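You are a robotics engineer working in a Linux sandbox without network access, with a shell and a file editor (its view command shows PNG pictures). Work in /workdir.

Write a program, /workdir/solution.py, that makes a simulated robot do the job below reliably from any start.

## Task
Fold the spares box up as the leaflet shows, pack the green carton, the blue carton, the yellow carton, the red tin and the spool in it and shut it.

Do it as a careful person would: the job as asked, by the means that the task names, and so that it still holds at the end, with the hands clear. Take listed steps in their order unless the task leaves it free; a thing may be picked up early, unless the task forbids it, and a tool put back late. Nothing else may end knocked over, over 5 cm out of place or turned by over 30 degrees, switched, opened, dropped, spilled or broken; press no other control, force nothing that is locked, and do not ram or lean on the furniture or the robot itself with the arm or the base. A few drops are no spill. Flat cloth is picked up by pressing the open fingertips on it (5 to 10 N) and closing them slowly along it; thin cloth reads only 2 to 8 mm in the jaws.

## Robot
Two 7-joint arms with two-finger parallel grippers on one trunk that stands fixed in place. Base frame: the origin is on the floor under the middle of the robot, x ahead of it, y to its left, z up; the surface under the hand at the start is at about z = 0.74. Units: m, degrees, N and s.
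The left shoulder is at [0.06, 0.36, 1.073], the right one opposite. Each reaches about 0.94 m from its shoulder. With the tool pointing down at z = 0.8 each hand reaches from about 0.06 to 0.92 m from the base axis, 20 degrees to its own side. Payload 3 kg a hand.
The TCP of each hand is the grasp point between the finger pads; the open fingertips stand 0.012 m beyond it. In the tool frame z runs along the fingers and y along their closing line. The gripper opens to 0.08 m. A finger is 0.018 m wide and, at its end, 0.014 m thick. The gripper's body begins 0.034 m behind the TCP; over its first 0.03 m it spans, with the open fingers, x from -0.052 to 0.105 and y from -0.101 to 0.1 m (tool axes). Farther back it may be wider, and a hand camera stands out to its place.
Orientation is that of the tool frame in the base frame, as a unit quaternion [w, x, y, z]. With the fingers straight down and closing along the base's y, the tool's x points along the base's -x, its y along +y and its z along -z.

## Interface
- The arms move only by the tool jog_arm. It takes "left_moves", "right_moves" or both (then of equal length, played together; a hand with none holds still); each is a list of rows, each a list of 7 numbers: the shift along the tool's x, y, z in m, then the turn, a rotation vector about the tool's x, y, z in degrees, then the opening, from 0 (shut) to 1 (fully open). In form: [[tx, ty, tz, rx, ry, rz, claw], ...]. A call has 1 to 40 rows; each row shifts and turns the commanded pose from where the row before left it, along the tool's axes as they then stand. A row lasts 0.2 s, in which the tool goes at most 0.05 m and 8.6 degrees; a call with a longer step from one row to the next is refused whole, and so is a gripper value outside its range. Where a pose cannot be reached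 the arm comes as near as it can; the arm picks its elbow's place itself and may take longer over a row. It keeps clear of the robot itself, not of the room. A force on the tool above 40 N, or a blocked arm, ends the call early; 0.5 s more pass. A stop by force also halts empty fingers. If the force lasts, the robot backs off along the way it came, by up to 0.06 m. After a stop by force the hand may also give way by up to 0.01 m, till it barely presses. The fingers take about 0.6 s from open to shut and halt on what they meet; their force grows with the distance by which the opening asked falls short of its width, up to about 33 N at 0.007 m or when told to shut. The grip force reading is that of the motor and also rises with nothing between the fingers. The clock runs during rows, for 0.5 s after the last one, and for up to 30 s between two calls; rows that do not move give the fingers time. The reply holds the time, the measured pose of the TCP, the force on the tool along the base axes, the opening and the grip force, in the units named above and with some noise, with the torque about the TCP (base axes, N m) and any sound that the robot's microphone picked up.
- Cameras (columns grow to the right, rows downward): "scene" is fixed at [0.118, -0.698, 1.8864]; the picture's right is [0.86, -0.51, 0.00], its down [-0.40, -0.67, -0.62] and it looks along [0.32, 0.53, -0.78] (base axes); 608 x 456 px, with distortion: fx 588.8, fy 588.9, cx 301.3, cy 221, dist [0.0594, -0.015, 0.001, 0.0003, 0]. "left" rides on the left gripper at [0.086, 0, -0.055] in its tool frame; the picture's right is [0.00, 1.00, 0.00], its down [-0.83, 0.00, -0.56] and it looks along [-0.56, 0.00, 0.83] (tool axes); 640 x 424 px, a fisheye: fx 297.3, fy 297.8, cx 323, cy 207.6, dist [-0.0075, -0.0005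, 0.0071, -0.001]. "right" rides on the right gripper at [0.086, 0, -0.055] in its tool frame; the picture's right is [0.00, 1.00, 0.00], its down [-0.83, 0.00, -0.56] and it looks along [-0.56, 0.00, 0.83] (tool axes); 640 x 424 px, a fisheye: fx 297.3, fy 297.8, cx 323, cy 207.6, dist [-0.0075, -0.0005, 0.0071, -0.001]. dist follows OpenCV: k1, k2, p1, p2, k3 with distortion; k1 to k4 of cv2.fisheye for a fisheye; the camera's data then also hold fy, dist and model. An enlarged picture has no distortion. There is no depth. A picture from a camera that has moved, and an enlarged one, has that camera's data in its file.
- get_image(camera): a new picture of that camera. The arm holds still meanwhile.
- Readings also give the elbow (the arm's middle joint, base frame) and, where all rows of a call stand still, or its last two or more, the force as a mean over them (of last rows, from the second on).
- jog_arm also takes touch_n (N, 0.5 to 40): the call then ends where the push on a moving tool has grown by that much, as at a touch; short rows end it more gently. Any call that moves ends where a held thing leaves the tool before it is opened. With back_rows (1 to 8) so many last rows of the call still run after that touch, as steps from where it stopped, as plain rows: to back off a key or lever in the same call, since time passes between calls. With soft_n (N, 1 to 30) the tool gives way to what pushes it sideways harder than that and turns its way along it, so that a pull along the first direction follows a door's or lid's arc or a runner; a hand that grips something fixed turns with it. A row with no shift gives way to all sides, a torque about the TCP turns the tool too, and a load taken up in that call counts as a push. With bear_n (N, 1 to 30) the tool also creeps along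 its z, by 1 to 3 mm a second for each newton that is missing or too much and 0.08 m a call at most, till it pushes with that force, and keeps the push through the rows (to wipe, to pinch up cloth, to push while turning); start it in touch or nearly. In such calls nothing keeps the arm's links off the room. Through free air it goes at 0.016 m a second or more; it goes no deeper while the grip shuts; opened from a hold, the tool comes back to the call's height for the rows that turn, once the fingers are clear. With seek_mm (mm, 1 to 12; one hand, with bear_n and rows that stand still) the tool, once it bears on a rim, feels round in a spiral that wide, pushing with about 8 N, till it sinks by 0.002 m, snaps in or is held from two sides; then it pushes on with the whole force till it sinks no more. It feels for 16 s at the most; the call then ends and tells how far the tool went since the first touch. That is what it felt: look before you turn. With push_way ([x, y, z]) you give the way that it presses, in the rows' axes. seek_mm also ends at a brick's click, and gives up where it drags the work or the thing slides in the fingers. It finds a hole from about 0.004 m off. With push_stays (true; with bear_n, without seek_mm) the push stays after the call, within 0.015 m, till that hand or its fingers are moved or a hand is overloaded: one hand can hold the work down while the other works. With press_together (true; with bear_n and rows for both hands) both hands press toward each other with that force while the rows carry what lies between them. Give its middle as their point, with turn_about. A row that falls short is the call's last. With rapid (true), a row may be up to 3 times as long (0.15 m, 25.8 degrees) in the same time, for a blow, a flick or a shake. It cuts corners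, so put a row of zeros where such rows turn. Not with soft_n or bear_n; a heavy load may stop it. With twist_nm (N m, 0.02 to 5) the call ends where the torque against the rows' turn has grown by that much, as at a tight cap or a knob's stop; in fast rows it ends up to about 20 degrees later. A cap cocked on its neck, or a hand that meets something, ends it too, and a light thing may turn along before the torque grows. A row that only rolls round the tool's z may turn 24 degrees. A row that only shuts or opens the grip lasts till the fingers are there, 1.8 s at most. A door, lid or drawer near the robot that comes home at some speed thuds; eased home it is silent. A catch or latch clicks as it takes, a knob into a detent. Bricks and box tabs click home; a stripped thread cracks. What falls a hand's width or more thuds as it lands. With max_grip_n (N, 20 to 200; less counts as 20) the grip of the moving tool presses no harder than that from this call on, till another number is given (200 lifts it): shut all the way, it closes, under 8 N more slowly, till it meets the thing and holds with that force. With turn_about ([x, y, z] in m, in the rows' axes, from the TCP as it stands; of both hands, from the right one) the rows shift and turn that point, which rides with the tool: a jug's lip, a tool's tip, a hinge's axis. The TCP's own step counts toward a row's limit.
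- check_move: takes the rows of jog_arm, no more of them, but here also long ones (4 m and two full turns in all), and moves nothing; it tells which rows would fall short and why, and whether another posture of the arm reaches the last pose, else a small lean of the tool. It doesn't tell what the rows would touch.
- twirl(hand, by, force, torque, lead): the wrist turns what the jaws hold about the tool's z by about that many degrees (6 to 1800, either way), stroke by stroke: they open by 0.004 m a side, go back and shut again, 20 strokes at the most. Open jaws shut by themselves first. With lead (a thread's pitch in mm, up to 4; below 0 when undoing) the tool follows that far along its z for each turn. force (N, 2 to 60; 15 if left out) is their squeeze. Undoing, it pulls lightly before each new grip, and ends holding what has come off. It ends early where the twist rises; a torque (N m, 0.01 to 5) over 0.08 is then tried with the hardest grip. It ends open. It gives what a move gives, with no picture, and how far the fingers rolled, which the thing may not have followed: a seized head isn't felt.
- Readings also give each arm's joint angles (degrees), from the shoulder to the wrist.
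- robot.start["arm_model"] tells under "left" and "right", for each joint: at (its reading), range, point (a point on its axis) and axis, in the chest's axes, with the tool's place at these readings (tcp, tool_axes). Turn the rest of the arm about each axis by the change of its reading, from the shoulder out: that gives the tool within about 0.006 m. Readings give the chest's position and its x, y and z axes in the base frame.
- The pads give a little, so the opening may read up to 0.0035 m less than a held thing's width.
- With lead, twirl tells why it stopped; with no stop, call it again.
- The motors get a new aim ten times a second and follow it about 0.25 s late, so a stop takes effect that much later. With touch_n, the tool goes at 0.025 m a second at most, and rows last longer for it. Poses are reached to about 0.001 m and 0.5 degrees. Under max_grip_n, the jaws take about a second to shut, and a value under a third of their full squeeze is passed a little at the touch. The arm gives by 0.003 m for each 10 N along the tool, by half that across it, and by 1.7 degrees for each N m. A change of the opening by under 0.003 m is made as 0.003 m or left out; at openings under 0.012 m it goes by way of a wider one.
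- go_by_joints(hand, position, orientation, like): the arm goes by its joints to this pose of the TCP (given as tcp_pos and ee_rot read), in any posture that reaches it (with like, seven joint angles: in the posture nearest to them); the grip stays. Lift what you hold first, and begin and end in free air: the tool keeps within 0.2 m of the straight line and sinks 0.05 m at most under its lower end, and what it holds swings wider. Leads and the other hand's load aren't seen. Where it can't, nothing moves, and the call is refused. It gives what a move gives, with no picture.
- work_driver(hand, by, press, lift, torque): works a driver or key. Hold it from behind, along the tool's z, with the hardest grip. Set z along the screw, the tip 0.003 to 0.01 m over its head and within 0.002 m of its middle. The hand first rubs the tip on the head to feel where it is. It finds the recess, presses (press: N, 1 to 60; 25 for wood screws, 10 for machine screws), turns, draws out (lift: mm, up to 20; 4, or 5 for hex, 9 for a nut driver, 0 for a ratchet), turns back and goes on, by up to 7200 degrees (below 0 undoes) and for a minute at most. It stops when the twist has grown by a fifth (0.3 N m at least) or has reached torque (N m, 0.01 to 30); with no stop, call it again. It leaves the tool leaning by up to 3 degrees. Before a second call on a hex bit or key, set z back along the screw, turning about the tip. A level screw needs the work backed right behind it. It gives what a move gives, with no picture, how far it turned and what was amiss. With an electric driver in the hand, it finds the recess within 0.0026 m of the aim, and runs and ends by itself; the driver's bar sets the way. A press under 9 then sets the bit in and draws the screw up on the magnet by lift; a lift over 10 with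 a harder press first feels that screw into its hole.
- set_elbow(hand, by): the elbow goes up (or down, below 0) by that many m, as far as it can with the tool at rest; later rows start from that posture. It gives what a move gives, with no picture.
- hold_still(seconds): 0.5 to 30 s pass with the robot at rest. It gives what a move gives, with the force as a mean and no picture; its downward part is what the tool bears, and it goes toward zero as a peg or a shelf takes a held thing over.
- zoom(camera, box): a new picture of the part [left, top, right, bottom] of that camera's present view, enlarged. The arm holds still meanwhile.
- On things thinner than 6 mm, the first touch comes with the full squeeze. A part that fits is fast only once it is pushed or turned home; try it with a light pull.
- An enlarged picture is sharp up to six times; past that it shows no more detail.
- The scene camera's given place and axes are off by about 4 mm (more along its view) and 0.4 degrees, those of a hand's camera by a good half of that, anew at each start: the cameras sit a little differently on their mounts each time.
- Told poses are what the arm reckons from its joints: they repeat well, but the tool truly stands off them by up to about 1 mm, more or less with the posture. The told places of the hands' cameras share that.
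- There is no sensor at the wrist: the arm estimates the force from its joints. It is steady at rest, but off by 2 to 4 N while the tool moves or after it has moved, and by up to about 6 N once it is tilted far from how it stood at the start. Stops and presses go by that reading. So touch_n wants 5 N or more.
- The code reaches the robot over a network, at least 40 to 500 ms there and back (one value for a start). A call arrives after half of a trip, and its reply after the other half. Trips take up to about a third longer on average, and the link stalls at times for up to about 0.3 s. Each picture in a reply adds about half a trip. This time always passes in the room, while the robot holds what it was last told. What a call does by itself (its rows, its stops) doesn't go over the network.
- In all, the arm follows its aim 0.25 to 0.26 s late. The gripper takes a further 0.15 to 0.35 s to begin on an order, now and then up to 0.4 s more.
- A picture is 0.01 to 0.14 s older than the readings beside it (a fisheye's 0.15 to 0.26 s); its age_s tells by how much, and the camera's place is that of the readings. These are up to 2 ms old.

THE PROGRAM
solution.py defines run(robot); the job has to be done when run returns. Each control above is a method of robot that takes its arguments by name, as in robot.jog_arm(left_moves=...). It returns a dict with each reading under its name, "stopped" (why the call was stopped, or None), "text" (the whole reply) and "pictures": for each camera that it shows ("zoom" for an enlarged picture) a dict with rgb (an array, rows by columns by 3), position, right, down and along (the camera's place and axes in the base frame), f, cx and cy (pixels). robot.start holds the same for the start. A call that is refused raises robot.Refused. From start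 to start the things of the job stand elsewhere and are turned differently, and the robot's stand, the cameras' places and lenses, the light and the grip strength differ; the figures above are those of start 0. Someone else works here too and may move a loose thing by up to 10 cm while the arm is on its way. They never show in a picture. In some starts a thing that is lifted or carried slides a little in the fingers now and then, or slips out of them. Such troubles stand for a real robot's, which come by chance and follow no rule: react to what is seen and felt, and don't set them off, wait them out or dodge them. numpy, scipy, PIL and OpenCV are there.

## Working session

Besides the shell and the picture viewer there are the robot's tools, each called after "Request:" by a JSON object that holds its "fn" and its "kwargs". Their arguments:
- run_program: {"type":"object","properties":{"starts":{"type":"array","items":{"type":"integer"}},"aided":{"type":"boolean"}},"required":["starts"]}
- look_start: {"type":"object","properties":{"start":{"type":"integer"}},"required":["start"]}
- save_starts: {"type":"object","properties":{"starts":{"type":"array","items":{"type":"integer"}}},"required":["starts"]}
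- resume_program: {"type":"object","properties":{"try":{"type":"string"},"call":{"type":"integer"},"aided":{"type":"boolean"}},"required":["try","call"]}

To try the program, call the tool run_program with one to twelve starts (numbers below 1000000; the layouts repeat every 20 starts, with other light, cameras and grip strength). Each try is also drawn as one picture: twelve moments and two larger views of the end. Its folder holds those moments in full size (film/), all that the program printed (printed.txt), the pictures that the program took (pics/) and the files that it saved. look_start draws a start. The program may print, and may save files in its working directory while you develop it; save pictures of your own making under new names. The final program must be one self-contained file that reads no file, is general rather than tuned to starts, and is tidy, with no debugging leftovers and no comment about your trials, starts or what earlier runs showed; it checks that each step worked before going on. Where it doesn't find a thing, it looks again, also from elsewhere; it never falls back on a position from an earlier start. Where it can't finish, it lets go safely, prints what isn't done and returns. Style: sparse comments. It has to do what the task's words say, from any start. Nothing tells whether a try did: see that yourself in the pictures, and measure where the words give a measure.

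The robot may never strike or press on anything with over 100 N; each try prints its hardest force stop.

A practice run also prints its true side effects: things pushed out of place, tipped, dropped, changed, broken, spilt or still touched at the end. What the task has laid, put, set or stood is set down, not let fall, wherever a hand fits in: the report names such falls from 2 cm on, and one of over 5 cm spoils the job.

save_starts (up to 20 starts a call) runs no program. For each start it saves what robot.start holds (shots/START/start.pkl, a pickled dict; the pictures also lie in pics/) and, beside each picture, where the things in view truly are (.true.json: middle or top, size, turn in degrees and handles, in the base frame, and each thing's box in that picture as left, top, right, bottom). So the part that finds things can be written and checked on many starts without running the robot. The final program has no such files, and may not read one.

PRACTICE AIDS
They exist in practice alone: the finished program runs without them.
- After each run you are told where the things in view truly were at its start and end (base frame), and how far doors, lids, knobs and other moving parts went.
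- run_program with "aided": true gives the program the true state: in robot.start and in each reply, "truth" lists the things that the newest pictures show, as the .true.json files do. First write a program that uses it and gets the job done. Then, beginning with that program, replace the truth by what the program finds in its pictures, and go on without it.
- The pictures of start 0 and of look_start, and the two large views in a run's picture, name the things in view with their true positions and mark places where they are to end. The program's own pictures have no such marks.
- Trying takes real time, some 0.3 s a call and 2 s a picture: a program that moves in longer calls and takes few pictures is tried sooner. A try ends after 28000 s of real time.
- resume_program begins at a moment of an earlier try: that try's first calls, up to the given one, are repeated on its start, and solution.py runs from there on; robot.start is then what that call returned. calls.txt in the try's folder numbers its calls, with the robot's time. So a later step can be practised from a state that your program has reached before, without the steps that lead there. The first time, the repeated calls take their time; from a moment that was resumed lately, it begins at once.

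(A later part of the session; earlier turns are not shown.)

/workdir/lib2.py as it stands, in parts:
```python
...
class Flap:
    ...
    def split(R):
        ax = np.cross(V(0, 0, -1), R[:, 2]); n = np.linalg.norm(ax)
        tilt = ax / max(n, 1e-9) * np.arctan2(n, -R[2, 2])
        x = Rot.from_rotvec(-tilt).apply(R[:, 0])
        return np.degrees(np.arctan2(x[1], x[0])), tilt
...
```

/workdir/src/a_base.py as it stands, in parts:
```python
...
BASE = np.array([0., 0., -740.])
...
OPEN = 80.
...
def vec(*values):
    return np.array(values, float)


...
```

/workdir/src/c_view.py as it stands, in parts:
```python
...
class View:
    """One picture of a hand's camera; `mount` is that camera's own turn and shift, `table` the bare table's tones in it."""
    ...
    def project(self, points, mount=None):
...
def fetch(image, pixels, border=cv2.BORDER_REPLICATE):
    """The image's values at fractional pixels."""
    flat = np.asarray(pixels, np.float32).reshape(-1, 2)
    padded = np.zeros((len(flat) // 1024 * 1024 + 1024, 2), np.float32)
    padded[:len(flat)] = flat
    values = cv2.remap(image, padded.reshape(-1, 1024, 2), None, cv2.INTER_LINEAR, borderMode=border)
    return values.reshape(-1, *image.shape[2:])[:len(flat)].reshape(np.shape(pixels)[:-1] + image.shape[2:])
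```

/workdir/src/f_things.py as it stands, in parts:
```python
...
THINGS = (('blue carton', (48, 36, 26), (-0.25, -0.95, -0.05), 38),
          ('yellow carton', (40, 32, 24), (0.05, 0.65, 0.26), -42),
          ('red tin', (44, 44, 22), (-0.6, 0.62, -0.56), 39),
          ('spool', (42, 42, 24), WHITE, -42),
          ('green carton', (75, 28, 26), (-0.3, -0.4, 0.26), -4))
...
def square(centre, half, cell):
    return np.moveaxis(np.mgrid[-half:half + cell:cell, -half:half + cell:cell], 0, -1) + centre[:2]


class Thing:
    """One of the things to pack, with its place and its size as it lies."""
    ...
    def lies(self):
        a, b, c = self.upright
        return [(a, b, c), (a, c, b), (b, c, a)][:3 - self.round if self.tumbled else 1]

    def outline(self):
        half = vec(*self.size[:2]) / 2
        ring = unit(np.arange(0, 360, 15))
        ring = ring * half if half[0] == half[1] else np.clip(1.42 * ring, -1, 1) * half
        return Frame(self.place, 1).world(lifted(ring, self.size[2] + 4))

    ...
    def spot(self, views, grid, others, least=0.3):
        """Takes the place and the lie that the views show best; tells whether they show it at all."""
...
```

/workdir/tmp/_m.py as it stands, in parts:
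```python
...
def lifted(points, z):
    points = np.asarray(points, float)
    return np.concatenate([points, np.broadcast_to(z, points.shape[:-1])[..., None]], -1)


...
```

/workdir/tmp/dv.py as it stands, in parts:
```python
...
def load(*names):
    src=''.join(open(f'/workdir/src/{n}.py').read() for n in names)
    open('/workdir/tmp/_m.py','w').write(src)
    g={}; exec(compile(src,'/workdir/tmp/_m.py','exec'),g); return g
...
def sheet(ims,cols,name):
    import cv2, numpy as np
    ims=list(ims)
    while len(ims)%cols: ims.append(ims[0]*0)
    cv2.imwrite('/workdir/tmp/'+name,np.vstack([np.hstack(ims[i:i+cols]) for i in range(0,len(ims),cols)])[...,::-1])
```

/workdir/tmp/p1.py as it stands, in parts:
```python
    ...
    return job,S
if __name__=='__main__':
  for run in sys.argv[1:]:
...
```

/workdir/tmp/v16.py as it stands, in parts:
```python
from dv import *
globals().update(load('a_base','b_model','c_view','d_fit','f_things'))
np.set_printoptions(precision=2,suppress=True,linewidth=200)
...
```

```bash
cd /workdir && cat src/a_base.py src/c_view.py src/h_eyes.py
```

```text
"""Folds a mailer box from its flat blank, packs five things in it and shuts it.

Lengths are in mm with z measured from the table, angles are in degrees. A hand's
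pose is (x, y, z, heading, lean, gap): the fingers point down, the camera stands out
toward the heading, and the wrist leans the same way.
"""
from contextlib import suppress

import cv2
import numpy as np
from scipy import ndimage, optimize
from scipy.spatial.transform import Rotation

BASE = np.array([0., 0., -740.])
SHOULDER = {'left': np.array([60., 360., 333.]), 'right': np.array([60., -360., 333.])}
HANDS = tuple(SHOULDER)
OPEN = 80.


class Trouble(Exception):
    """A step did not go as meant; the hands withdraw and look again."""


class Slip(Trouble):
    """What the fingers held has left them."""


def vec(*values):
    return np.array(values, float)


def dot(a, b):
    return np.sum(a * b, -1)


def sin(angle):
    return np.sin(np.radians(angle))


def cos(angle):
    return np.cos(np.radians(angle))


def unit(angle):
    return np.stack([cos(angle), sin(angle)], -1)


def bearing(v):
    return np.degrees(np.arctan2(v[..., 1], v[..., 0]))


def wrap(angle, period=360):
    return (angle + period / 2) % period - period / 2


def spin(axis, angle):
    return cv2.Rodrigues(np.radians(angle) * np.asarray(axis, float))[0]


def attitude(heading, lean):
    c, s, cl, sl = cos(heading), sin(heading), cos(lean), sin(lean)
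    return np.array([[c * cl, s, -c * sl], [s * cl, -c, -s * sl], [-sl, 0, -cl]])


def hand_pose(point, heading, lean=0, gap=OPEN, corner=0):
    """The pose that puts the fingertips' end, taken `corner` toward the camera, at point."""
    return vec(*(point - attitude(heading, lean) @ vec(corner, 0, 12)), heading, lean, gap)


def wrist_turn(hand, pose):
    """How far the wrist is turned from the middle of its range, which ends at 164 either way."""
    return wrap(pose[..., 3] - bearing(pose[..., :2] - SHOULDER[hand][:2]) - (135 if hand == 'left' else 225))


def slack(hand, tcp, way):
    """How far the wrist is from both ends of its reach with the fingers pointing that way."""
    arm = tcp - 207 * way - SHOULDER[hand]
    across = arm - dot(arm, way)[..., None] * way
    stretch = np.linalg.norm(arm - 88 * across / np.linalg.norm(across, axis=-1, keepdims=True), axis=-1)
    return np.minimum(708 - stretch, np.linalg.norm(arm[..., :2], axis=-1) - 292)


def drawn_in(hand, pose):
    """The pose, brought nearer to the shoulder if the arm would have to stretch for it."""
    arm = pose[:2] - SHOULDER[hand][:2]
    missing = max(0, 8 - slack(hand, pose[:3], attitude(*pose[3:5])[:, 2])) * (np.linalg.norm(arm) > 600)
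    return vec(*pose[:2] - missing * unit(bearing(arm)), *pose[2:])


def other_hand(hand):
    return HANDS[1 - HANDS.index(hand)]


class Arms:
    """Moves the hands by poses and keeps track of what they were last told."""

    def __init__(self, robot):
        self.robot = robot
        self.reply = robot.start
        self.aim, self.pose, self.pressing, self.clicks = {}, {}, (None, 0), 0
        for hand in HANDS:
            self.pose[hand] = vec(0, 0, 0, 0, 0, min(OPEN, self.gap(hand)))
            self.sync(hand)

    def position(self, hand):
        return np.array(self.reply[hand + '_tcp_pos']) * 1000 + BASE

    def rotation(self, hand):
        w, x, y, z = self.reply[hand + '_ee_rot']
        return Rotation.from_quat([x, y, z, w]).as_matrix()

    def gap(self, hand):
        return self.reply[hand + '_finger_gap'] * 1000

    def force(self, hand):
        return np.array(self.reply.get(hand + '_mean force', self.reply[hand + '_contact_force']))

    def sync(self, hand):
        p, R = self.aim[hand] = self.position(hand), self.rotation(hand)
        heading = bearing(R[:, 0])
        lean = np.degrees(np.arcsin(-R[:2, 2] @ unit(heading)))
        self.pose[hand] = vec(*p, heading, lean, self.pose[hand][5])

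    def row(self, hand, pose):
        p, R = self.aim[hand]
        q, Q = self.aim[hand] = pose[:3], attitude(*pose[3:5])
        self.pose[hand] = pose
        turn = np.degrees(Rotation.from_matrix(R.T @ Q).as_rotvec())
        return [*map(float, R.T @ (q - p) / 1000), *map(float, turn), float(pose[5] / OPEN)]

    def jog(self, rows, **options):
        """Plays the rows; tells whether an awaited touch ended them."""
        for i in range(0, len(next(iter(rows.values()))), 40):
            try:
                self.reply = self.robot.jog_arm(**{h + '_moves': r[i:i + 40] for h, r in rows.items()}, **options)
                stopped, text = self.reply['stopped'], self.reply['text']
            except self.robot.Refused as refusal:
                stopped, text, options = str(refusal), '', {}
            self.clicks += sum(line.count('click') for line in text.splitlines() if line.startswith('heard'))
            if stopped or 'out of reach' in text:
                for hand in HANDS:
                    self.sync(hand)
                if stopped and 'touch_n' in options and 'held thing' not in stopped:
                    return True
                raise (Slip if 'held thing' in (stopped or '') else Trouble)(stopped or 'a pose was out of reach')
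        return False

    def follow(self, paths, step=40, turn=7, wait=0, unwind=False, **options):
        """Leads the hands in step through paths of equal length."""
        rows = {hand: [] for hand in paths}
        for goals in zip(*paths.values()):
            legs = {}
            for hand, goal in zip(paths, goals):
                start = vec(*self.pose[hand][:5], goal[5])
                leg = goal - start
                turned = (wrist_turn(hand, goal) - wrist_turn(hand, start)) * unwind
                leg[3] = turned + wrap(leg[3] - turned)
                legs[hand] = start, leg
            need = max(max(np.linalg.norm(d[:3]) / step, np.hypot(*d[3:5]) / turn) for _, d in legs.values())
            count = max(1, int(np.ceil(need - 1e-6)))
            for hand, (start, leg) in legs.items():
                rows[hand] += [self.row(hand, start + leg * (i + 1) / count) for i in range(count)]
        for hand in rows:
            rows[hand] += [[0.] * 6 + [float(self.pose[hand][5] / OPEN)]] * wait
        return self.jog(rows, **options)

    def go(self, hand, *poses, **options):
        return self.follow({hand: poses}, **options)

    def cross(self, goals, height=0, wait=0):
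        """Up, across with the wrists turning the way they can, and down."""
        paths = {}
        for hand, goal in goals.items():
            up, over = self.pose[hand].copy(), goal.copy()
            up[2] = over[2] = max(height, up[2], over[2])
            paths[hand] = [drawn_in(hand, up), drawn_in(hand, over), goal]
        self.follow(paths, wait=wait, unwind=True)
        for hand in goals:
            self.settle(hand, wait)

    def settle(self, hand, wait=0):
        """Makes up for a shortfall that the arm has kept without saying so."""
        goal, (p, R) = self.pose[hand], self.aim[hand]
        turned = np.degrees(Rotation.from_matrix(R.T @ self.rotation(hand)).magnitude())
        if max(np.linalg.norm(p - self.position(hand)), 2 * turned) > 3.2 and np.linalg.norm(self.force(hand)) < 9:
            self.sync(hand)
            self.go(hand, goal, step=8, wait=wait)

    def park(self, hand):
        self.cross({hand: vec(420, 1.2 * SHOULDER[hand][1], 270, self.pose[hand][3], 0, self.pose[hand][5])})

    def untwist(self, hand, limit):
        """Gives an arm whose shoulder has wound up its plain posture back; tells whether it had to."""
        if abs(self.reply[hand + '_joint angles'][2]) < limit:
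            return False
        self.park(hand)
        reply = self.reply
        with suppress(self.robot.Refused):
            self.reply = self.robot.go_by_joints(
                hand=hand, position=reply[hand + '_tcp_pos'], orientation=reply[hand + '_ee_rot'],
                like=[0, -35, 0, 155, 0, 55, reply[hand + '_joint angles'][6]])
        self.sync(hand)
        return True

    def fly(self, goals, height=0, wait=0):
        """Takes the hands to these poses, with the shoulders unwound."""
        self.cross(goals, height, wait)
        if any([self.untwist(hand, 72) for hand in goals]):
            self.cross(goals, height, wait)

    def shifted(self, hand, dz=0, gap=None):
        pose = self.pose[hand] + vec(0, 0, dz, 0, 0, 0)
        if gap is not None:
            pose[5] = gap
        return pose

    def grip(self, hand, gap, wait=2, **options):
        self.go(hand, self.shifted(hand, gap=gap), wait=wait, **options)

    def press(self, hand, force):
        """Bears straight down; the push stays until the hand is moved."""
        self.pressing = hand, force
        way = self.aim[hand][1].T @ vec(0, 0, -1)
        self.jog({hand: [[0.] * 6 + [float(self.pose[hand][5] / OPEN)]] * 5},
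                 bear_n=force, push_stays=True, push_way=list(map(float, way)))
        self.sync(hand)

    def release(self, hand, up=30):
        """Takes a push off slowly, and learns where the free hand is aimed."""
        for _ in range(3):
            try:
                self.go(hand, self.shifted(hand, up), step=4, wait=2)
                return self.sync(hand)
            except Trouble:
                up = min(up, 12)
        raise Trouble('a hand could not be lifted')


class Frame:
    """The box's axes: x toward the side nearer the robot, y toward the lid."""

    def __init__(self, place, mirror):
        self.place, self.mirror = np.array(place, float), mirror
        self.origin = vec(*place[:2], 0)
        self.axes = spin((0, 0, 1), place[2]) * vec(mirror, 1, 1)

    def world(self, points):
        return self.origin + np.asarray(points, float) @ self.axes.T

    def local(self, points):
        return (points - self.origin) @ self.axes

    def heading(self, heading):
        return self.place[2] + (heading if self.mirror > 0 else 180 - heading)

    def pose(self, point, heading, lean=0, gap=OPEN, corner=0):
        return hand_pose(self.world(point), self.heading(heading), lean, gap, corner)


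HAND_PARTS = (((-12, -60, -34), (12, 60, 14)), ((-24, -106, -110), (24, 106, -32)), ((-54, -20, -90), (114, 20, -42)),
              ((-60, -60, -280), (60, 60, -105)))


class View:
    """One picture of a hand's camera; `mount` is that camera's own turn and shift, `table` the bare table's tones in it."""

    def __init__(self, hand, picture, mount, table, gap):
        self.hand, self.picture, self.mount, self.table = hand, picture, mount, table
        self.eye = np.array(picture['position']) * 1000 + BASE
        self.axes = np.array([picture[k] for k in ('right', 'down', 'along')])
        red, green, blue = np.moveaxis(np.log(picture['rgb'].astype(np.float32) + 6), -1, 0)
        self.tones = np.dstack([(red + green + blue) / 3, red - blue, green - (red + blue) / 2])
        height, width = red.shape
        v, u = np.mgrid[:height, :width]
        u, v = (u - picture['cx']) / picture['f'], (v - picture['cy']) / picture['f']
        fingers = (v > 0.22) & (abs(u) > 0.31 * (gap > 75)) & (abs(u) < 0.42 + 1.5 * (v - 0.22))
        self.clear = ((np.hypot(u, v) < 1.04) & (v < 0.62 - 0.2 * u * u) & ~fingers).astype(np.float32)

    def project(self, points, mount=None):
        mount = self.mount if mount is None else mount
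        q = (points - self.eye) @ self.axes.T
        q = q + np.cross(np.radians(mount[:3]), q) + mount[3:]
        p, radius = self.picture, np.hypot(q[..., 0], q[..., 1]) + 1e-9
        angle = np.arctan2(radius, q[..., 2])
        scale = angle * np.polyval([*p['dist'][3::-1], 1], angle ** 2) / radius
        return q[..., :2] * scale[..., None] * (p['f'], p['fy']) + (p['cx'], p['cy'])

    def leave_out(self, position, rotation):
        """Marks what the other hand covers."""
        for low, high in HAND_PARTS:
            points = position + np.mgrid[[slice(a, b, 3j) for a, b in zip(low, high)]].reshape(3, -1).T @ rotation.T
            points = points[(points - self.eye) @ self.axes[2] > 0]
            if len(points) > 2:
                cv2.fillConvexPoly(self.clear, cv2.convexHull(self.project(points).astype(np.int32)), 0)

    def sees(self, pixels):
        return fetch(self.clear, pixels, cv2.BORDER_CONSTANT) > 0.99


def fetch(image, pixels, border=cv2.BORDER_REPLICATE):
    """The image's values at fractional pixels."""
    flat = np.asarray(pixels, np.float32).reshape(-1, 2)
    padded = np.zeros((len(flat) // 1024 * 1024 + 1024, 2), np.float32)
    padded[:len(flat)] = flat
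    values = cv2.remap(image, padded.reshape(-1, 1024, 2), None, cv2.INTER_LINEAR, borderMode=border)
    return values.reshape(-1, *image.shape[2:])[:len(flat)].reshape(np.shape(pixels)[:-1] + image.shape[2:])


EARS = ('near front ear', 'far front ear', 'near back ear', 'far back ear')
TABLE = np.stack(np.meshgrid(np.arange(240, 950, 2.5), np.arange(-720, 720, 2.5), indexing='ij'), -1)


class Eyes:
    """Keeps `box`, `folds` and `things` up to date from the hands' cameras."""

    def __init__(self, robot):
        self.robot, self.arms = robot, Arms(robot)
        self.mounts = {hand: np.zeros(6) for hand in HANDS}
        self.folds, self.loose = dict.fromkeys(NAMES[1:], 0.), NAMES[1:]
        self.box = self.room = self.last_look = None
        self.table, self.views = {hand: np.zeros(3, np.float32) for hand in HANDS}, []
        self.things = [Thing(*data) for data in THINGS]

    def hand(self, role):
        return HANDS[::self.box.mirror][role]

    def snap(self, hand):
        arms, other = self.arms, other_hand(hand)
        view = View(hand, self.robot.get_image(camera=hand)['pictures'][hand], self.mounts[hand], self.table[hand], arms.gap(hand))
        view.leave_out(arms.position(other), arms.rotation(other))
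        return view

    def views_from(self, poses):
        for hand in poses:
            self.arms.untwist(hand, 65)
        self.arms.fly(poses, wait=2)
        return [self.snap(hand) for hand in poses]

    def overview(self, x=370, y=190, z=380, turn=0):
        return self.views_from({hand: vec(x, s * y, z, 180 - s * turn, 0, OPEN) for hand, s in zip(HANDS, (1, -1))})

    def watch(self, heading, y=10, z=200):
        """Both hands look at the box, facing each other."""
        return self.views_from({self.hand(role): self.box.pose((*(0, y) + 125 * unit(h), z), h)
                                for role, h in ((FRONT, heading), (LID, heading + 180))})

    def survey(self):
        """Finds the blank, the things and what is in the way, and fits the cameras' mounts."""
        for shift in (0, 50, -30):
            views = self.overview(540 + shift, 260, 340, 10) + self.overview(370 + shift)
            fit, box, _ = fit_box(views, likely_places(views[2:], Frame((560, 0, 180), 1), {}, 180, 330), {}, None, ())
            if fit > 0.12:
                break
        else:
            raise Trouble('the blank was not found')
        for view in views[2:]:
            view.table[:] = table_tones(*from_above(view))
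        self.search_table(views, self.things)
        self.room = Room(views, [thing.place for thing in self.things])
        for thing in self.things:
            thing.home = thing.place
        self.box = Frame(box.place, 1 if cos(box.place[2]) < 0 else -1)
        self.box = calibrate(views + self.watch(-90), self.box, self.mounts)

    def search_table(self, views, things):
        for thing in sorted(things, key=lambda thing: thing.round):
            thing.spot(views, TABLE, self.others(thing), 0.1)

    def others(self, thing):
        return [other for other in self.things if other is not thing]

    def is_inside(self, thing, margin=0):
        return np.all(abs(self.box.local(vec(*thing.place[:2], 0))[:2]) < vec(SIDE_X, WALL_Y) + margin)

    def move_box(self, box):
        """Takes a new place for the box, and so for what is in it."""
        for thing in filter(self.is_inside, self.things):
            x, y, yaw = thing.place
            thing.place = vec(*box.world(self.box.local(vec(x, y, 0)))[:2], yaw + box.place[2] - self.box.place[2])
        self.box = box

    def look(self, stance, moved=None):
        """Finds the box again, and how a panel that was moved now stands."""
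        if self.last_look == (stance, self.arms.reply['t']):
            return
        lost = False
        for _ in range(5):
            views = self.views = self.overview() if lost else self.watch(*stance)
            fit, box, folds = fit_box(views, [self.box], self.folds, moved, self.loose)
            if fit < 0.3:
                guesses = [box] + likely_places(views, self.box, self.folds, 44, 150 + 100 * lost)
                fit, box, folds = fit_box(views, guesses, self.folds, moved, self.loose)
            settled = not lost and np.linalg.norm(box.origin - self.box.origin) < 35
            lost = fit < 0.22 - 0.07 * lost
            if not lost:
                self.move_box(box)
                if settled:
                    self.last_look = stance, self.arms.reply['t']
                    return self.folds.update(folds)
        raise Trouble('the box was not found')

    def confirm(self, hand, allowed=8, panels=NAMES):
        """Makes sure from where a hand is that the box has stayed in place."""
        self.arms.go(hand, self.arms.pose[hand], wait=1)
        views = [self.snap(hand)]
        box = refine(views, search_place(views, self.box, self.folds, panels), self.folds, (), panels)[0]
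        shift = np.linalg.norm((box.place - self.box.place) * (1, 1, 2))
        if shift > allowed or agreement(views, box, self.folds, panels) < 0.15:
            raise Trouble('the box is not where it was')
        return box
```

```bash
cd /workdir && cat src/z_dev.py; cat tmp/dv.py tmp/ed.py; ls runs | tail -30; ls -la runs/084_start49
```

```text
import pickle, sys, os, copy
TRUE = {'front': 'front wall', 'top': 'wall top', 'inner': 'inner wall', 'back': 'back wall', 'lid': 'lid', 'flap': 'lid flap'}
def true_name(n, m):
    if n in TRUE: return 'spares box ' + TRUE[n]
    side, part = n.split(' ', 1)
    return 'spares box ' + ('right ' if (side == 'near') == (m > 0) else 'left ') + ('lid wing' if part == 'wing' else part)
def abbr(n): return ''.join(w[0] for w in n.split()) if ' ' in n else n[:3]

def joints(r): return [[round(a) for a in v] for k, v in r.items() if 'joint angles' in k]

class Spy:
    def __init__(self, robot):
        self.robot, self.start, self.calls, self.T, self.job = robot, robot.start, RESUME[1] if RESUME else 0, {}, None
        self.Refused = robot.Refused
        self.log = open('trace.txt', 'w'); self.texts = open('texts.txt', 'w'); self.last = {}; self.eat(robot.start)
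    def eat(self, r):
        self.T.update({t['name']: t for t in r.get('truth', [])}); self.r = r
    def truth(self):
        b = self.T['spares box']; m = self.job.box.mirror
        return Frame((b['centre'][0] * 1000, b['centre'][1] * 1000, b['yaw']), m), {n: self.T.get(true_name(n, m), {}).get('now', self.job.folds[n]) for n in NAMES[1:]}
    def __getattr__(self, name):
        def call(**kw):
            r = getattr(self.robot, name)(**kw); self.calls += 1; self.eat(r)
            f, who = sys._getframe(1), []
            while f and len(who) < 2:
                if f.f_code.co_name not in ('jog', 'follow', 'go', 'snap', 'cross', 'fly', '<listcomp>', 'views_from', 'grip', '<lambda>'): who.append(f'{f.f_code.co_name}:{f.f_lineno}')
                f = f.f_back
            s = f"{self.calls} t{r.get('t', 0):.0f} {name[:3]} {'<'.join(who)}"; box = self.job and self.job.box
            if box and name == 'jog_arm':
                for h in HANDS:
                    if h + '_moves' in kw:
                        p = np.array(r[h + '_tcp_pos']) * 1000 + BASE; F = np.array(r.get(h + '_mean force', r[h + '_contact_force']))
                        s += f" {h[0]}{np.round(box.local(p), 1).tolist()} e{np.round((p - self.job.arms.aim[h][0]) @ box.axes, 1).tolist()} F{np.round(F @ box.axes).astype(int).tolist()} g{r[h + '_finger_gap'] * 1000:.0f}"
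                if self.T:
                    tb, tf = self.truth()
                    s += ' |' + ''.join(f' {abbr(n)}={a:.0f}' for n, a in tf.items() if abs(a - self.last.get(n, 0)) > 1.5)
                    self.last.update({n: a for n, a in tf.items() if abs(a - self.last.get(n, 0)) > 1.5})
                    d = box.local(tb.origin); s += f" box[{d[0]:.0f},{d[1]:.0f},{wrap(tb.place[2] - box.place[2]):.0f}]" + (f" tilt{self.T['spares box']['tilt']}" if self.T['spares box']['tilt'] else '')
            if r.get('stopped'): s += ' STOP ' + str(r['stopped'])[:150]
            for l in r['text'].split('\n'):
                if 'reach' in l or 'sound' in l.lower() or 'click' in l or 'thud' in l: s += ' // ' + l[:200]
            if 'reach' in s or name == 'go_by_joints': s += ' Q' + str(joints(r))
            elif name == 'jog_arm' and max(abs(q[2]) for q in joints(r)) > 62: s += ' q3' + str([q[2] for q in joints(r)])
            print(s.replace(', ', ','), file=self.log, flush=True)
            print(self.calls, name, {k: v for k, v in kw.items() if 'moves' not in k}, r['text'], file=self.texts, flush=True)
            return r
        return call

class Dev(Job):
    looks = []
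    def note(self, *a): print('   #', *a, file=self.robot.log, flush=True)
    def snap(self, hand):
        v = Job.snap(self, hand); self.shots.append(v); return v
    def record(self, tag, was):
        a = self.arms; tb, tf = self.robot.truth() if self.robot.T and self.box else (None, None)
        self.looks.append(dict(tag=tag, call=self.robot.calls, pics=[(v.hand, v.picture) for v in self.shots[-2:]], mounts=copy.deepcopy(self.mounts),
                               hands={h: (a.position(h), a.rotation(h), a.gap(h)) for h in HANDS}, table=self.table,
                               place=tb and tb.place, folds=tf, mirror=self.box and self.box.mirror, was=was, got=(self.box.place, dict(self.folds)),
                               things=[copy.deepcopy(t.__dict__) for t in self.things], T={k: v for k, v in self.robot.T.items() if 'now' not in v}))
        return tb, tf
    def look(self, stance, moved=None):
        was = self.box.place, dict(self.folds); self.shots = []
        try: Job.look(self, stance, moved)
        finally:
            if self.shots:
                tb, tf = self.record(('look', stance, moved), was)
                msg = f'look {len(self.shots)} fit {agreement(self.shots[-2:], self.box, self.folds):.2f} ' + ' '.join(f'{abbr(n)}={a:.0f}' for n, a in self.folds.items() if abs(a - was[1][n]) > 3)
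                if tb:
                    e = self.box.place - tb.place; e[2] = wrap(e[2]); bad = [f'{abbr(n)}={self.folds[n]:.0f}/{tf[n]:.0f}' for n in tf if abs(tf[n] - self.folds[n]) > 14]
                    msg += f' err {e.round(1)} {bad}'
                    if bad or abs(e).max() > 3.5: print(self.robot.calls, msg)
                self.note(msg)
        self.mark()
    def confirm(self, hand, *a):
        was = self.box.place, dict(self.folds); self.shots = []
        try:
            box = Job.confirm(self, hand, *a); self.note(f'confirm {agreement(self.shots, box, self.folds, *a[1:]):.2f}', box.local(self.box.origin).round(1)); return box
        finally: self.record(('confirm', *a), was)
    def find(self, thing):
        was = copy.deepcopy(thing.__dict__); self.shots = []
        try: Job.find(self, thing)
        finally:
            self.record(('find', thing.name), was); t = self.robot.T.get(thing.name); p = thing.place
            msg = f"find {thing.name} {len(self.shots)} score {getattr(thing, 'score', 0):.2f} {thing.size} local {self.box.local(vec(*p[:2], 0)).round()}"
            if t: msg += f" err {(p[:2] - np.array(t['centre'][:2]) * 1000).round(1)} {wrap(p[2] - t['yaw'], 180):.0f} z{t['centre'][2] * 1000 - 740:.0f} tilt{t['tilt']}"
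            self.note(msg)
            if thing.astray and self.folds['back'] > 10: print(self.robot.calls, msg)
    def route(self, thing, start, goal, *load):
        r = Job.route(self, thing, start, goal, *load)
        if load: self.note('route', ' '.join(f'{x:.0f},{y:.0f},{z:.0f},{wrap(h - self.box.place[2]):.0f}' for (x, y, z), h in zip(self.box.local(r[::4, :3]), r[::4, 3])))
        return r
    def gather(self):
        rng = np.random.default_rng(int(self.box.place[0] * 100)); arms = self.arms; out = []
        def pictures(thing):
            hand = self.porter(thing); t = self.robot.T[thing.name]
            for off in (0, 0, 45):
                t = self.robot.T[thing.name]; thing.place = vec(*np.array(t['centre'][:2]) * 1000 + off * unit(rng.uniform(0, 360)), thing.place[2])
                arms.fly({hand: self.hover(thing, 110)}, 150, wait=2); v = self.snap(hand)
                out.append(dict(name=thing.name, off=off, hand=hand, pic=v.picture, mount=v.mount.copy(), table=v.table.copy(), T=copy.deepcopy(self.robot.T)))
                if off == 0: best = v
            return best
        for thing in self.things:
            hand = self.porter(thing)
            try:
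                self.find(thing)
                for k in range(3):
                    width, _ = self.pick(thing)
                    for _ in range(200):
                        p = self.box.world((rng.uniform(-170, 170), rng.uniform(-220, 280), 75)); h = bearing(p[:2] - SHOULDER[hand][:2]) + (60 if hand == 'left' else -60) + rng.uniform(-20, 20)
                        pose = vec(*p, h, 0, 0)
                        if self.awkward(hand, pose[None] * (1, 1, .5, 1, 1, 1))[0] == 0 and self.room.support(p) > 130 and self.room.clearance(vec(*p[:2], 0)[None])[0] > 70 and all(np.linalg.norm(o.place[:2] - p[:2]) > 55 for o in self.others(thing)): break
                    arms.cross({hand: pose}, 110)
                    with suppress(Trouble): arms.go(hand, arms.pose[hand] + (0, 0, -10, 0, -rng.choice([60, 75, 85]), 0))
                    arms.grip(hand, OPEN); arms.go(hand, arms.pose[hand] * (1, 1, 0, 1, 0, 1) + (0, 0, 150, 0, 0, 0))
                    thing.tumbled = thing.astray = True
                    arms.fly({hand: vec(*p[:2], 220, h, 0, OPEN)}); self.snap(hand)
                    v = pictures(thing); t = self.robot.T[thing.name]
                    thing.spot([v], square(np.array(t['centre'][:2]) * 1000, 40, 2), self.others(thing), 0.1)
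            except Trouble as e:
                print(thing.name, e); arms.grip(hand, OPEN); self.withdraw()
            arms.park(hand)
        pickle.dump(out, open('things.pkl', 'wb'))
    drops = None
    def drop_test(self, seed, count=2):
        self.rng = np.random.default_rng(seed); self.drops = {t.name: count for t in self.things}; self.fill()
    def carry(self, thing, goal, width, depth):
        if not self.drops or not self.drops[thing.name] or abs(goal[2] - OVER_WALLS) > 0.01: return Job.carry(self, thing, goal, width, depth)
        self.drops[thing.name] -= 1
        arms, hand, rng = self.arms, self.porter(thing), self.rng
        start = arms.shifted(hand, max(0, depth + 24 - arms.pose[hand][2]))
        poses = self.route(thing, start, vec(*goal[:5], width), np.hypot(*thing.size[:2]) / 2, depth) * (1, 1, 1, 1, 1, 0)
        arms.go(hand, vec(*start[:2], poses[0, 2], *start[3:]), step=15)
        n = rng.choice(len(poses), p=(poses[:, 2] > 55) / np.sum(poses[:, 2] > 55)); lean = -rng.choice([0, 20, 50, 70])
        arms.go(hand, *poses[:n + 1], step=25)
        arms.go(hand, poses[n] + (0, 0, 12 - lean / 2, 0, 0, 0))
        with suppress(Trouble): arms.go(hand, arms.pose[hand] + (0, 0, 0, 0, lean, 0))
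        arms.grip(hand, OPEN); arms.go(hand, arms.pose[hand] * (1, 1, 1, 1, 0, 1))
        print('DROP', thing.name, self.box.local(poses[n, :3]).round(), lean)
        raise Slip('dropped')
    def mark(self):
        self.states[self.robot.calls] = copy.deepcopy({k: v for k, v in self.__dict__.items() if k not in ('robot', 'arms', 'states', 'room', 'box', 'shots', 'views', 'things')} | {'things_': [t.__dict__ for t in self.things], 'place': self.box.place, 'mirror': self.box.mirror, 'arms_': (self.arms.aim, self.arms.pose, self.arms.clicks)})
    def step(self, what, stance, panel, done, act, tries=4):
        count = [0]
        def act2():
            count[0] += 1; self.note(what)
            if count[0] > 1: print(self.robot.calls, 'again:', what, {abbr(n): round(self.folds[n]) for n in family(panel)})
            act()
        Job.step(self, what, stance, panel, done, act2, min(tries, TRIES))
    def slide(self, goal):
        self.note('slide', self.box.place.round(), goal.place.round()); Job.slide(self, goal)
    def withdraw(self):
        print('  at call', self.robot.calls) if not self.drops else 0; Job.withdraw(self)

def run(robot):
    spy = Spy(robot); job = spy.job = Dev(spy); job.states = {}; job.shots = []
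    try:
        if RESUME:
            S = pickle.load(open(f'/workdir/runs/{RESUME[0]}/looks.pkl', 'rb')); st = S['states'][RESUME[1]]
            job.room = Room.__new__(Room); job.room.__dict__.update(S['room'])
            job.box = Frame(st.pop('place'), st.pop('mirror')); job.arms.aim, job.arms.pose, job.arms.clicks = (*st.pop('arms_'), 0)[:3]; old = st.pop('things', None); new = st.pop('things_', None); job.__dict__.update(st)
            job.last_look = None
            for i, t in enumerate(job.things):
                if new: t.__dict__.update(new[i])
                else: t.place = old[t.name][0]; t.home = S['states'][min(S['states'])]['things'][t.name][0]
        else:
            job.survey()
        main(job); print('DONE', spy.calls)
    except Trouble as t:
        print('GAVE UP', t)
    except Exception as e:
        import traceback; print('CRASH', repr(e), [(f.name, f.lineno) for f in traceback.extract_tb(e.__traceback__)][-4:])
    finally:
        pickle.dump(dict(looks=job.looks, states=job.states, room=job.room and job.room.__dict__), open('looks.pkl', 'wb'))
import sys, pickle, glob, os, time
sys.path.insert(0,'/workdir')
def load(*names):
    src=''.join(open(f'/workdir/src/{n}.py').read() for n in names)
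    open('/workdir/tmp/_m.py','w').write(src)
    g={}; exec(compile(src,'/workdir/tmp/_m.py','exec'),g); return g
def surveys():
    for f in sorted(glob.glob('/workdir/runs/0[45][09]_start*/data.pkl')):
        D=[d for d in pickle.load(open(f,'rb')) if d['tag']!='z1']
        T={t['name']:t for d in D for t in d['truth']}
        yield f.split('/')[-2][9:], D, T
def looks(run):
    f=glob.glob(f'/workdir/runs/{run}*/looks.pkl')[0]
    return pickle.load(open(f,'rb'))['looks']
def overlay(g,view,frame,folds,scale=1,col=(0,255,0)):
    import cv2, numpy as np
    im=cv2.resize(view.picture['rgb'],None,fx=scale,fy=scale,interpolation=cv2.INTER_CUBIC)
    if frame is None: return im
    fr=g['panel_frames'](folds); eye=frame.local(view.eye)
    for (R,t),(*_,o) in zip(fr.values(),g['PANELS'].values()):
        for a,b in zip(o,np.roll(o,-1,0)):
            n=max(2,int(np.linalg.norm(b-a)/6)); p=g['lifted'](np.linspace(a,b,n),1.5)@R.T+t
            px=view.project(frame.world(p))[~g['hidden'](p,eye,fr)]
            for q in (px+0.5)*scale-0.5: cv2.circle(im,tuple(int(v) for v in np.round(q)),0 if scale<2 else 1,col,-1)
    return im
def sheet(ims,cols,name):
    import cv2, numpy as np
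    ims=list(ims)
    while len(ims)%cols: ims.append(ims[0]*0)
    cv2.imwrite('/workdir/tmp/'+name,np.vstack([np.hstack(ims[i:i+cols]) for i in range(0,len(ims),cols)])[...,::-1])
def sub(p, *pairs):
    s=open('/workdir/src/'+p).read()
    for a,b in pairs:
        assert s.count(a)==1, (p,a,s.count(a))
        s=s.replace(a,b)
    open('/workdir/src/'+p,'w').write(s)
062_start45
063_start42
063_start45
064_start45
065_start45
066_start45
067_start45
068_start45
069_start46
070_start46
071_start46
072_start46
073_start46
074_start46
075_start46
076_start46
077_start46
078_start46
079_start47
079_start48
079_start49
080_start48
081_start47
082_start48
083_start49
084_start48
084_start49
084_start50
084_start51
084_start52
total 35856
drwxr-xr-x   4 agent agent     4096 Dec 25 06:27 .
drwxr-xr-x 106 agent agent     4096 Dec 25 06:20 ..
-rw-r--r--   1 agent agent     4577 Jan  1  1970 calls.txt
drwxr-xr-x   2 agent agent     4096 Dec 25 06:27 film
-rw-r--r--   1 agent agent  1512996 Jan  1  1970 film.png
-rw-r--r--   1 agent agent  5397791 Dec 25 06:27 looks.pkl
drwxr-xr-x   2 agent agent     4096 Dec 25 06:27 pics
-rw-r--r--   1 agent agent      137 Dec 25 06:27 printed.txt
-rw-r--r--   1 agent agent    90460 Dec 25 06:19 solution.py
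-rw-r--r--   1 agent agent   147791 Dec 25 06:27 texts.txt
-rw-r--r--   1 agent agent 29495852 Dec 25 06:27 things.pkl
-rw-r--r--   1 agent agent    19757 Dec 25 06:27 trace.txt
```

```bash
cd /workdir && cat > tmp/t1.py <<'EOF'
import sys; sys.path.insert(0,'/workdir/tmp')
from dv import *
import numpy as np, cv2
g=load('a_base','b_model','c_view','d_fit','e_room','f_things')
globals().update(g)
def data():
    for f in sorted(glob.glob('/workdir/runs/084_start*/things.pkl')):
        for d in pickle.load(open(f,'rb')):
            d['run']=f.split('/')[-2][-2:]; yield d
if __name__=='__main__':
    ims=[]
    for i,d in enumerate(data()):
        v=View(d['hand'],d['pic'],d['mount'],d['table'],OPEN); t=d['T'][d['name']]
        c=np.array(t['centre'])*1000+BASE
        if i%3==1: continue
        G=square(c,55,0.8); px=v.project(lifted(G,2*c[2]))
        im=fetch(d['pic']['rgb'],px).copy()
        cv2.putText(im,f"{i} {d['name'][0]} z{c[2]:.0f} t{t['tilt']}",(2,12),0,0.42,(255,0,255),1)
        ims.append(im)
    print(len(ims), t)
    sheet(ims[:70],10,'s.png'); sheet(ims[70:],10,'s2.png')
EOF
python3 tmp/t1.py; cat runs/084*/printed.txt
```

```text
142 {'name': 'green carton', 'centre': [0.585, -0.13, 0.78], 'size': [0.075, 0.028, 0.026], 'yaw': -65.0, 'tilt': 90, 'foot_top_z': [0.743, 0.818]}
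DONE 271
blue carton stopped in row 5 (left hand): the held thing left the tool; the commanded pose is now the measured one
  at call 18
DONE 231
DONE 269
red tin a pose was out of reach
  at call 161
DONE 271
DONE 269
```

View /workdir/tmp/s.png

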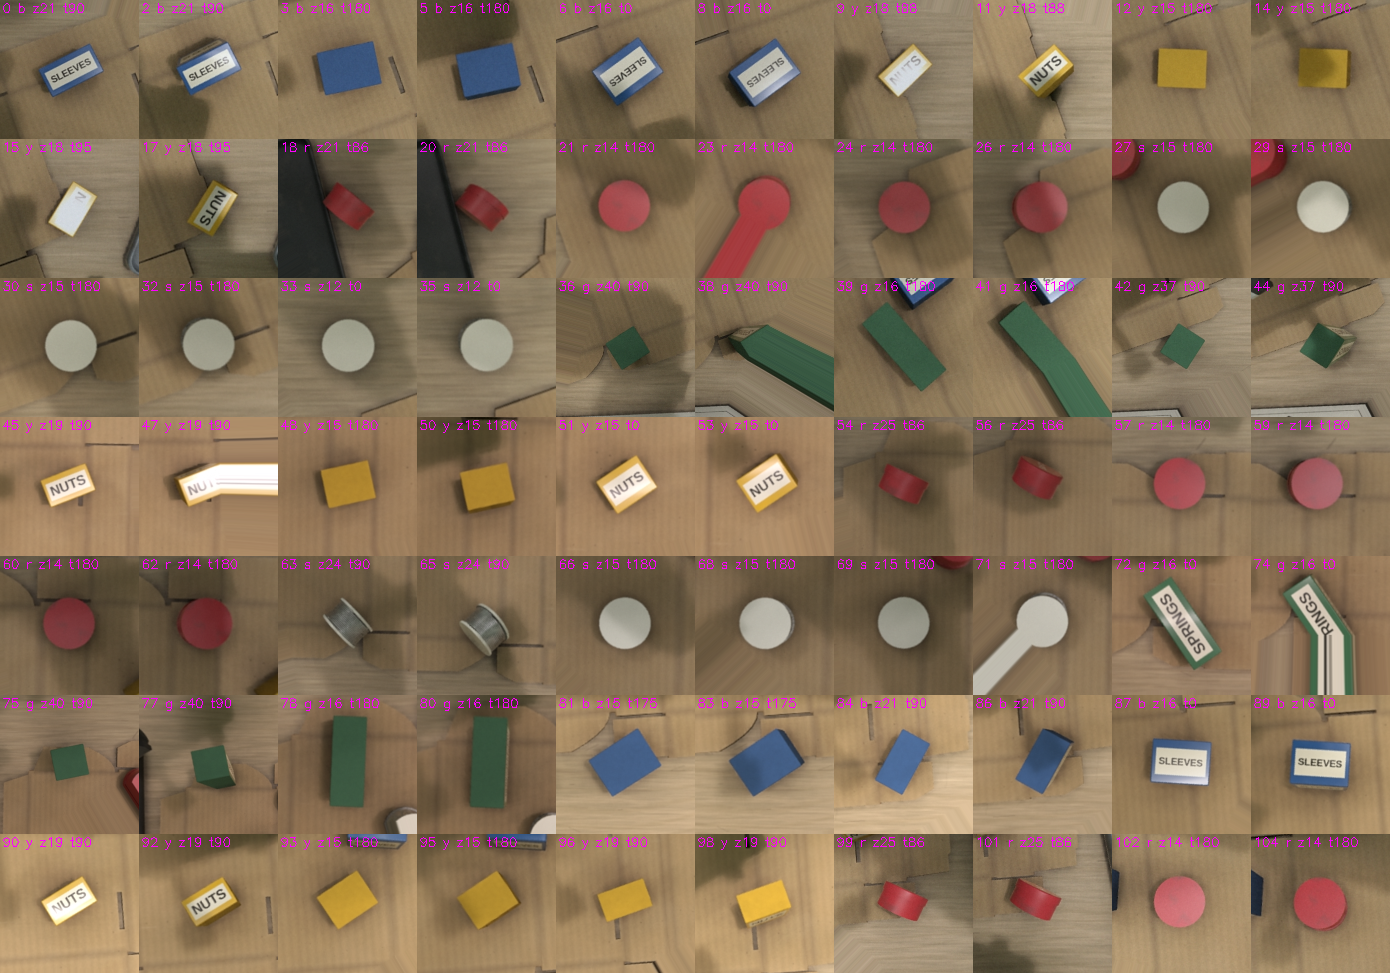

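```bash
cd /workdir && cat > tmp/t2.py <<'EOF'
from t1 import *
import collections
def truemode(th,t):
    z=t['centre'][2]*1000-740
    return min(th.lies(), key=lambda s: abs(s[2]/2+2-z))
def evaluate(sel=None,show=True):
    ims=[]; bad=0; n=0; errs=[]; low=[]
    for i,d in enumerate(data()):
        if sel and i not in sel: continue
        v=View(d['hand'],d['pic'],d['mount'],d['table'],OPEN); t=d['T'][d['name']]
        things=[Thing(*x) for x in THINGS]
        for o in things:
            if o.name in d['T']: o.place=vec(*np.array(d['T'][o.name]['centre'][:2])*1000,0)
        th=[x for x in things if x.name==d['name']][0]; th.tumbled=True
        c=np.array(t['centre'])*1000+BASE; want=truemode(th,t)
        ok=th.spot([v],square(c+(0.7,0.4,0),130,2),[o for o in things if o is not th])
        e=np.linalg.norm(th.place[:2]-c[:2]); n+=1
        good=ok and th.size==want and e<3
        if not d['off']:
            errs.append(e); low.append(th.score)
        if (not good and not d['off'] and i%3==0) or (d['off'] and (not ok or e>12)):
            bad+=1; print(i,d['run'],d['name'],d['off'],'want',want,'got',th.size,f'score {th.score:.2f} e {e:.1f} z{c[2]:.0f} t{t["tilt"]}')
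            G=square(c,55,0.6); im=fetch(d['pic']['rgb'],v.project(lifted(G,min(th.size[2],32 if th.round else 80)+3.5))).copy()
            q=(th.outline()[:,:2]-G[0,0])/0.6; cv2.polylines(im,[q[:,::-1].astype(np.int32)],True,(0,255,0)); cv2.putText(im,str(i),(2,12),0,0.42,(255,0,255),1); ims.append(im)
    print(bad,'bad of',n,'err',np.percentile(errs,[50,90,100]).round(1),'score',np.percentile(low,[0,10,50]).round(2))
    if ims: sheet(ims[:28],7,'s.png')
if __name__=='__main__': evaluate()
EOF
cd tmp && time python3 t2.py
```

```text
9 48 yellow carton 0 want (40, 24, 32) got (40, 32, 24) score 0.20 e 0.0 z18 t88
15 48 yellow carton 0 want (40, 24, 32) got (40, 32, 24) score 0.21 e 0.0 z18 t95
38 48 green carton 45 want (28, 26, 75) got (75, 28, 26) score 0.15 e 0.0 z40 t90
39 48 green carton 0 want (75, 26, 28) got (75, 28, 26) score 0.68 e 0.8 z16 t180
72 49 green carton 0 want (75, 26, 28) got (75, 28, 26) score 0.82 e 1.7 z16 t0
78 49 green carton 0 want (75, 26, 28) got (75, 28, 26) score 0.61 e 2.3 z16 t180
120 50 green carton 0 want (75, 26, 28) got (75, 28, 26) score 0.68 e 2.8 z16 t180
162 51 green carton 0 want (75, 26, 28) got (75, 28, 26) score 0.68 e 0.6 z16 t180
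191 52 red tin 45 want (44, 44, 22) got (44, 44, 22) score 0.25 e 0.0 z14 t180
207 52 green carton 0 want (75, 26, 28) got (75, 28, 26) score 0.86 e 1.7 z16 t180
10 bad of 213 err [1.6 2.3 3.1] score [0.17 0.6  0.78]
real	0m27.935s
user	0m27.773s
sys	0m0.347s
```

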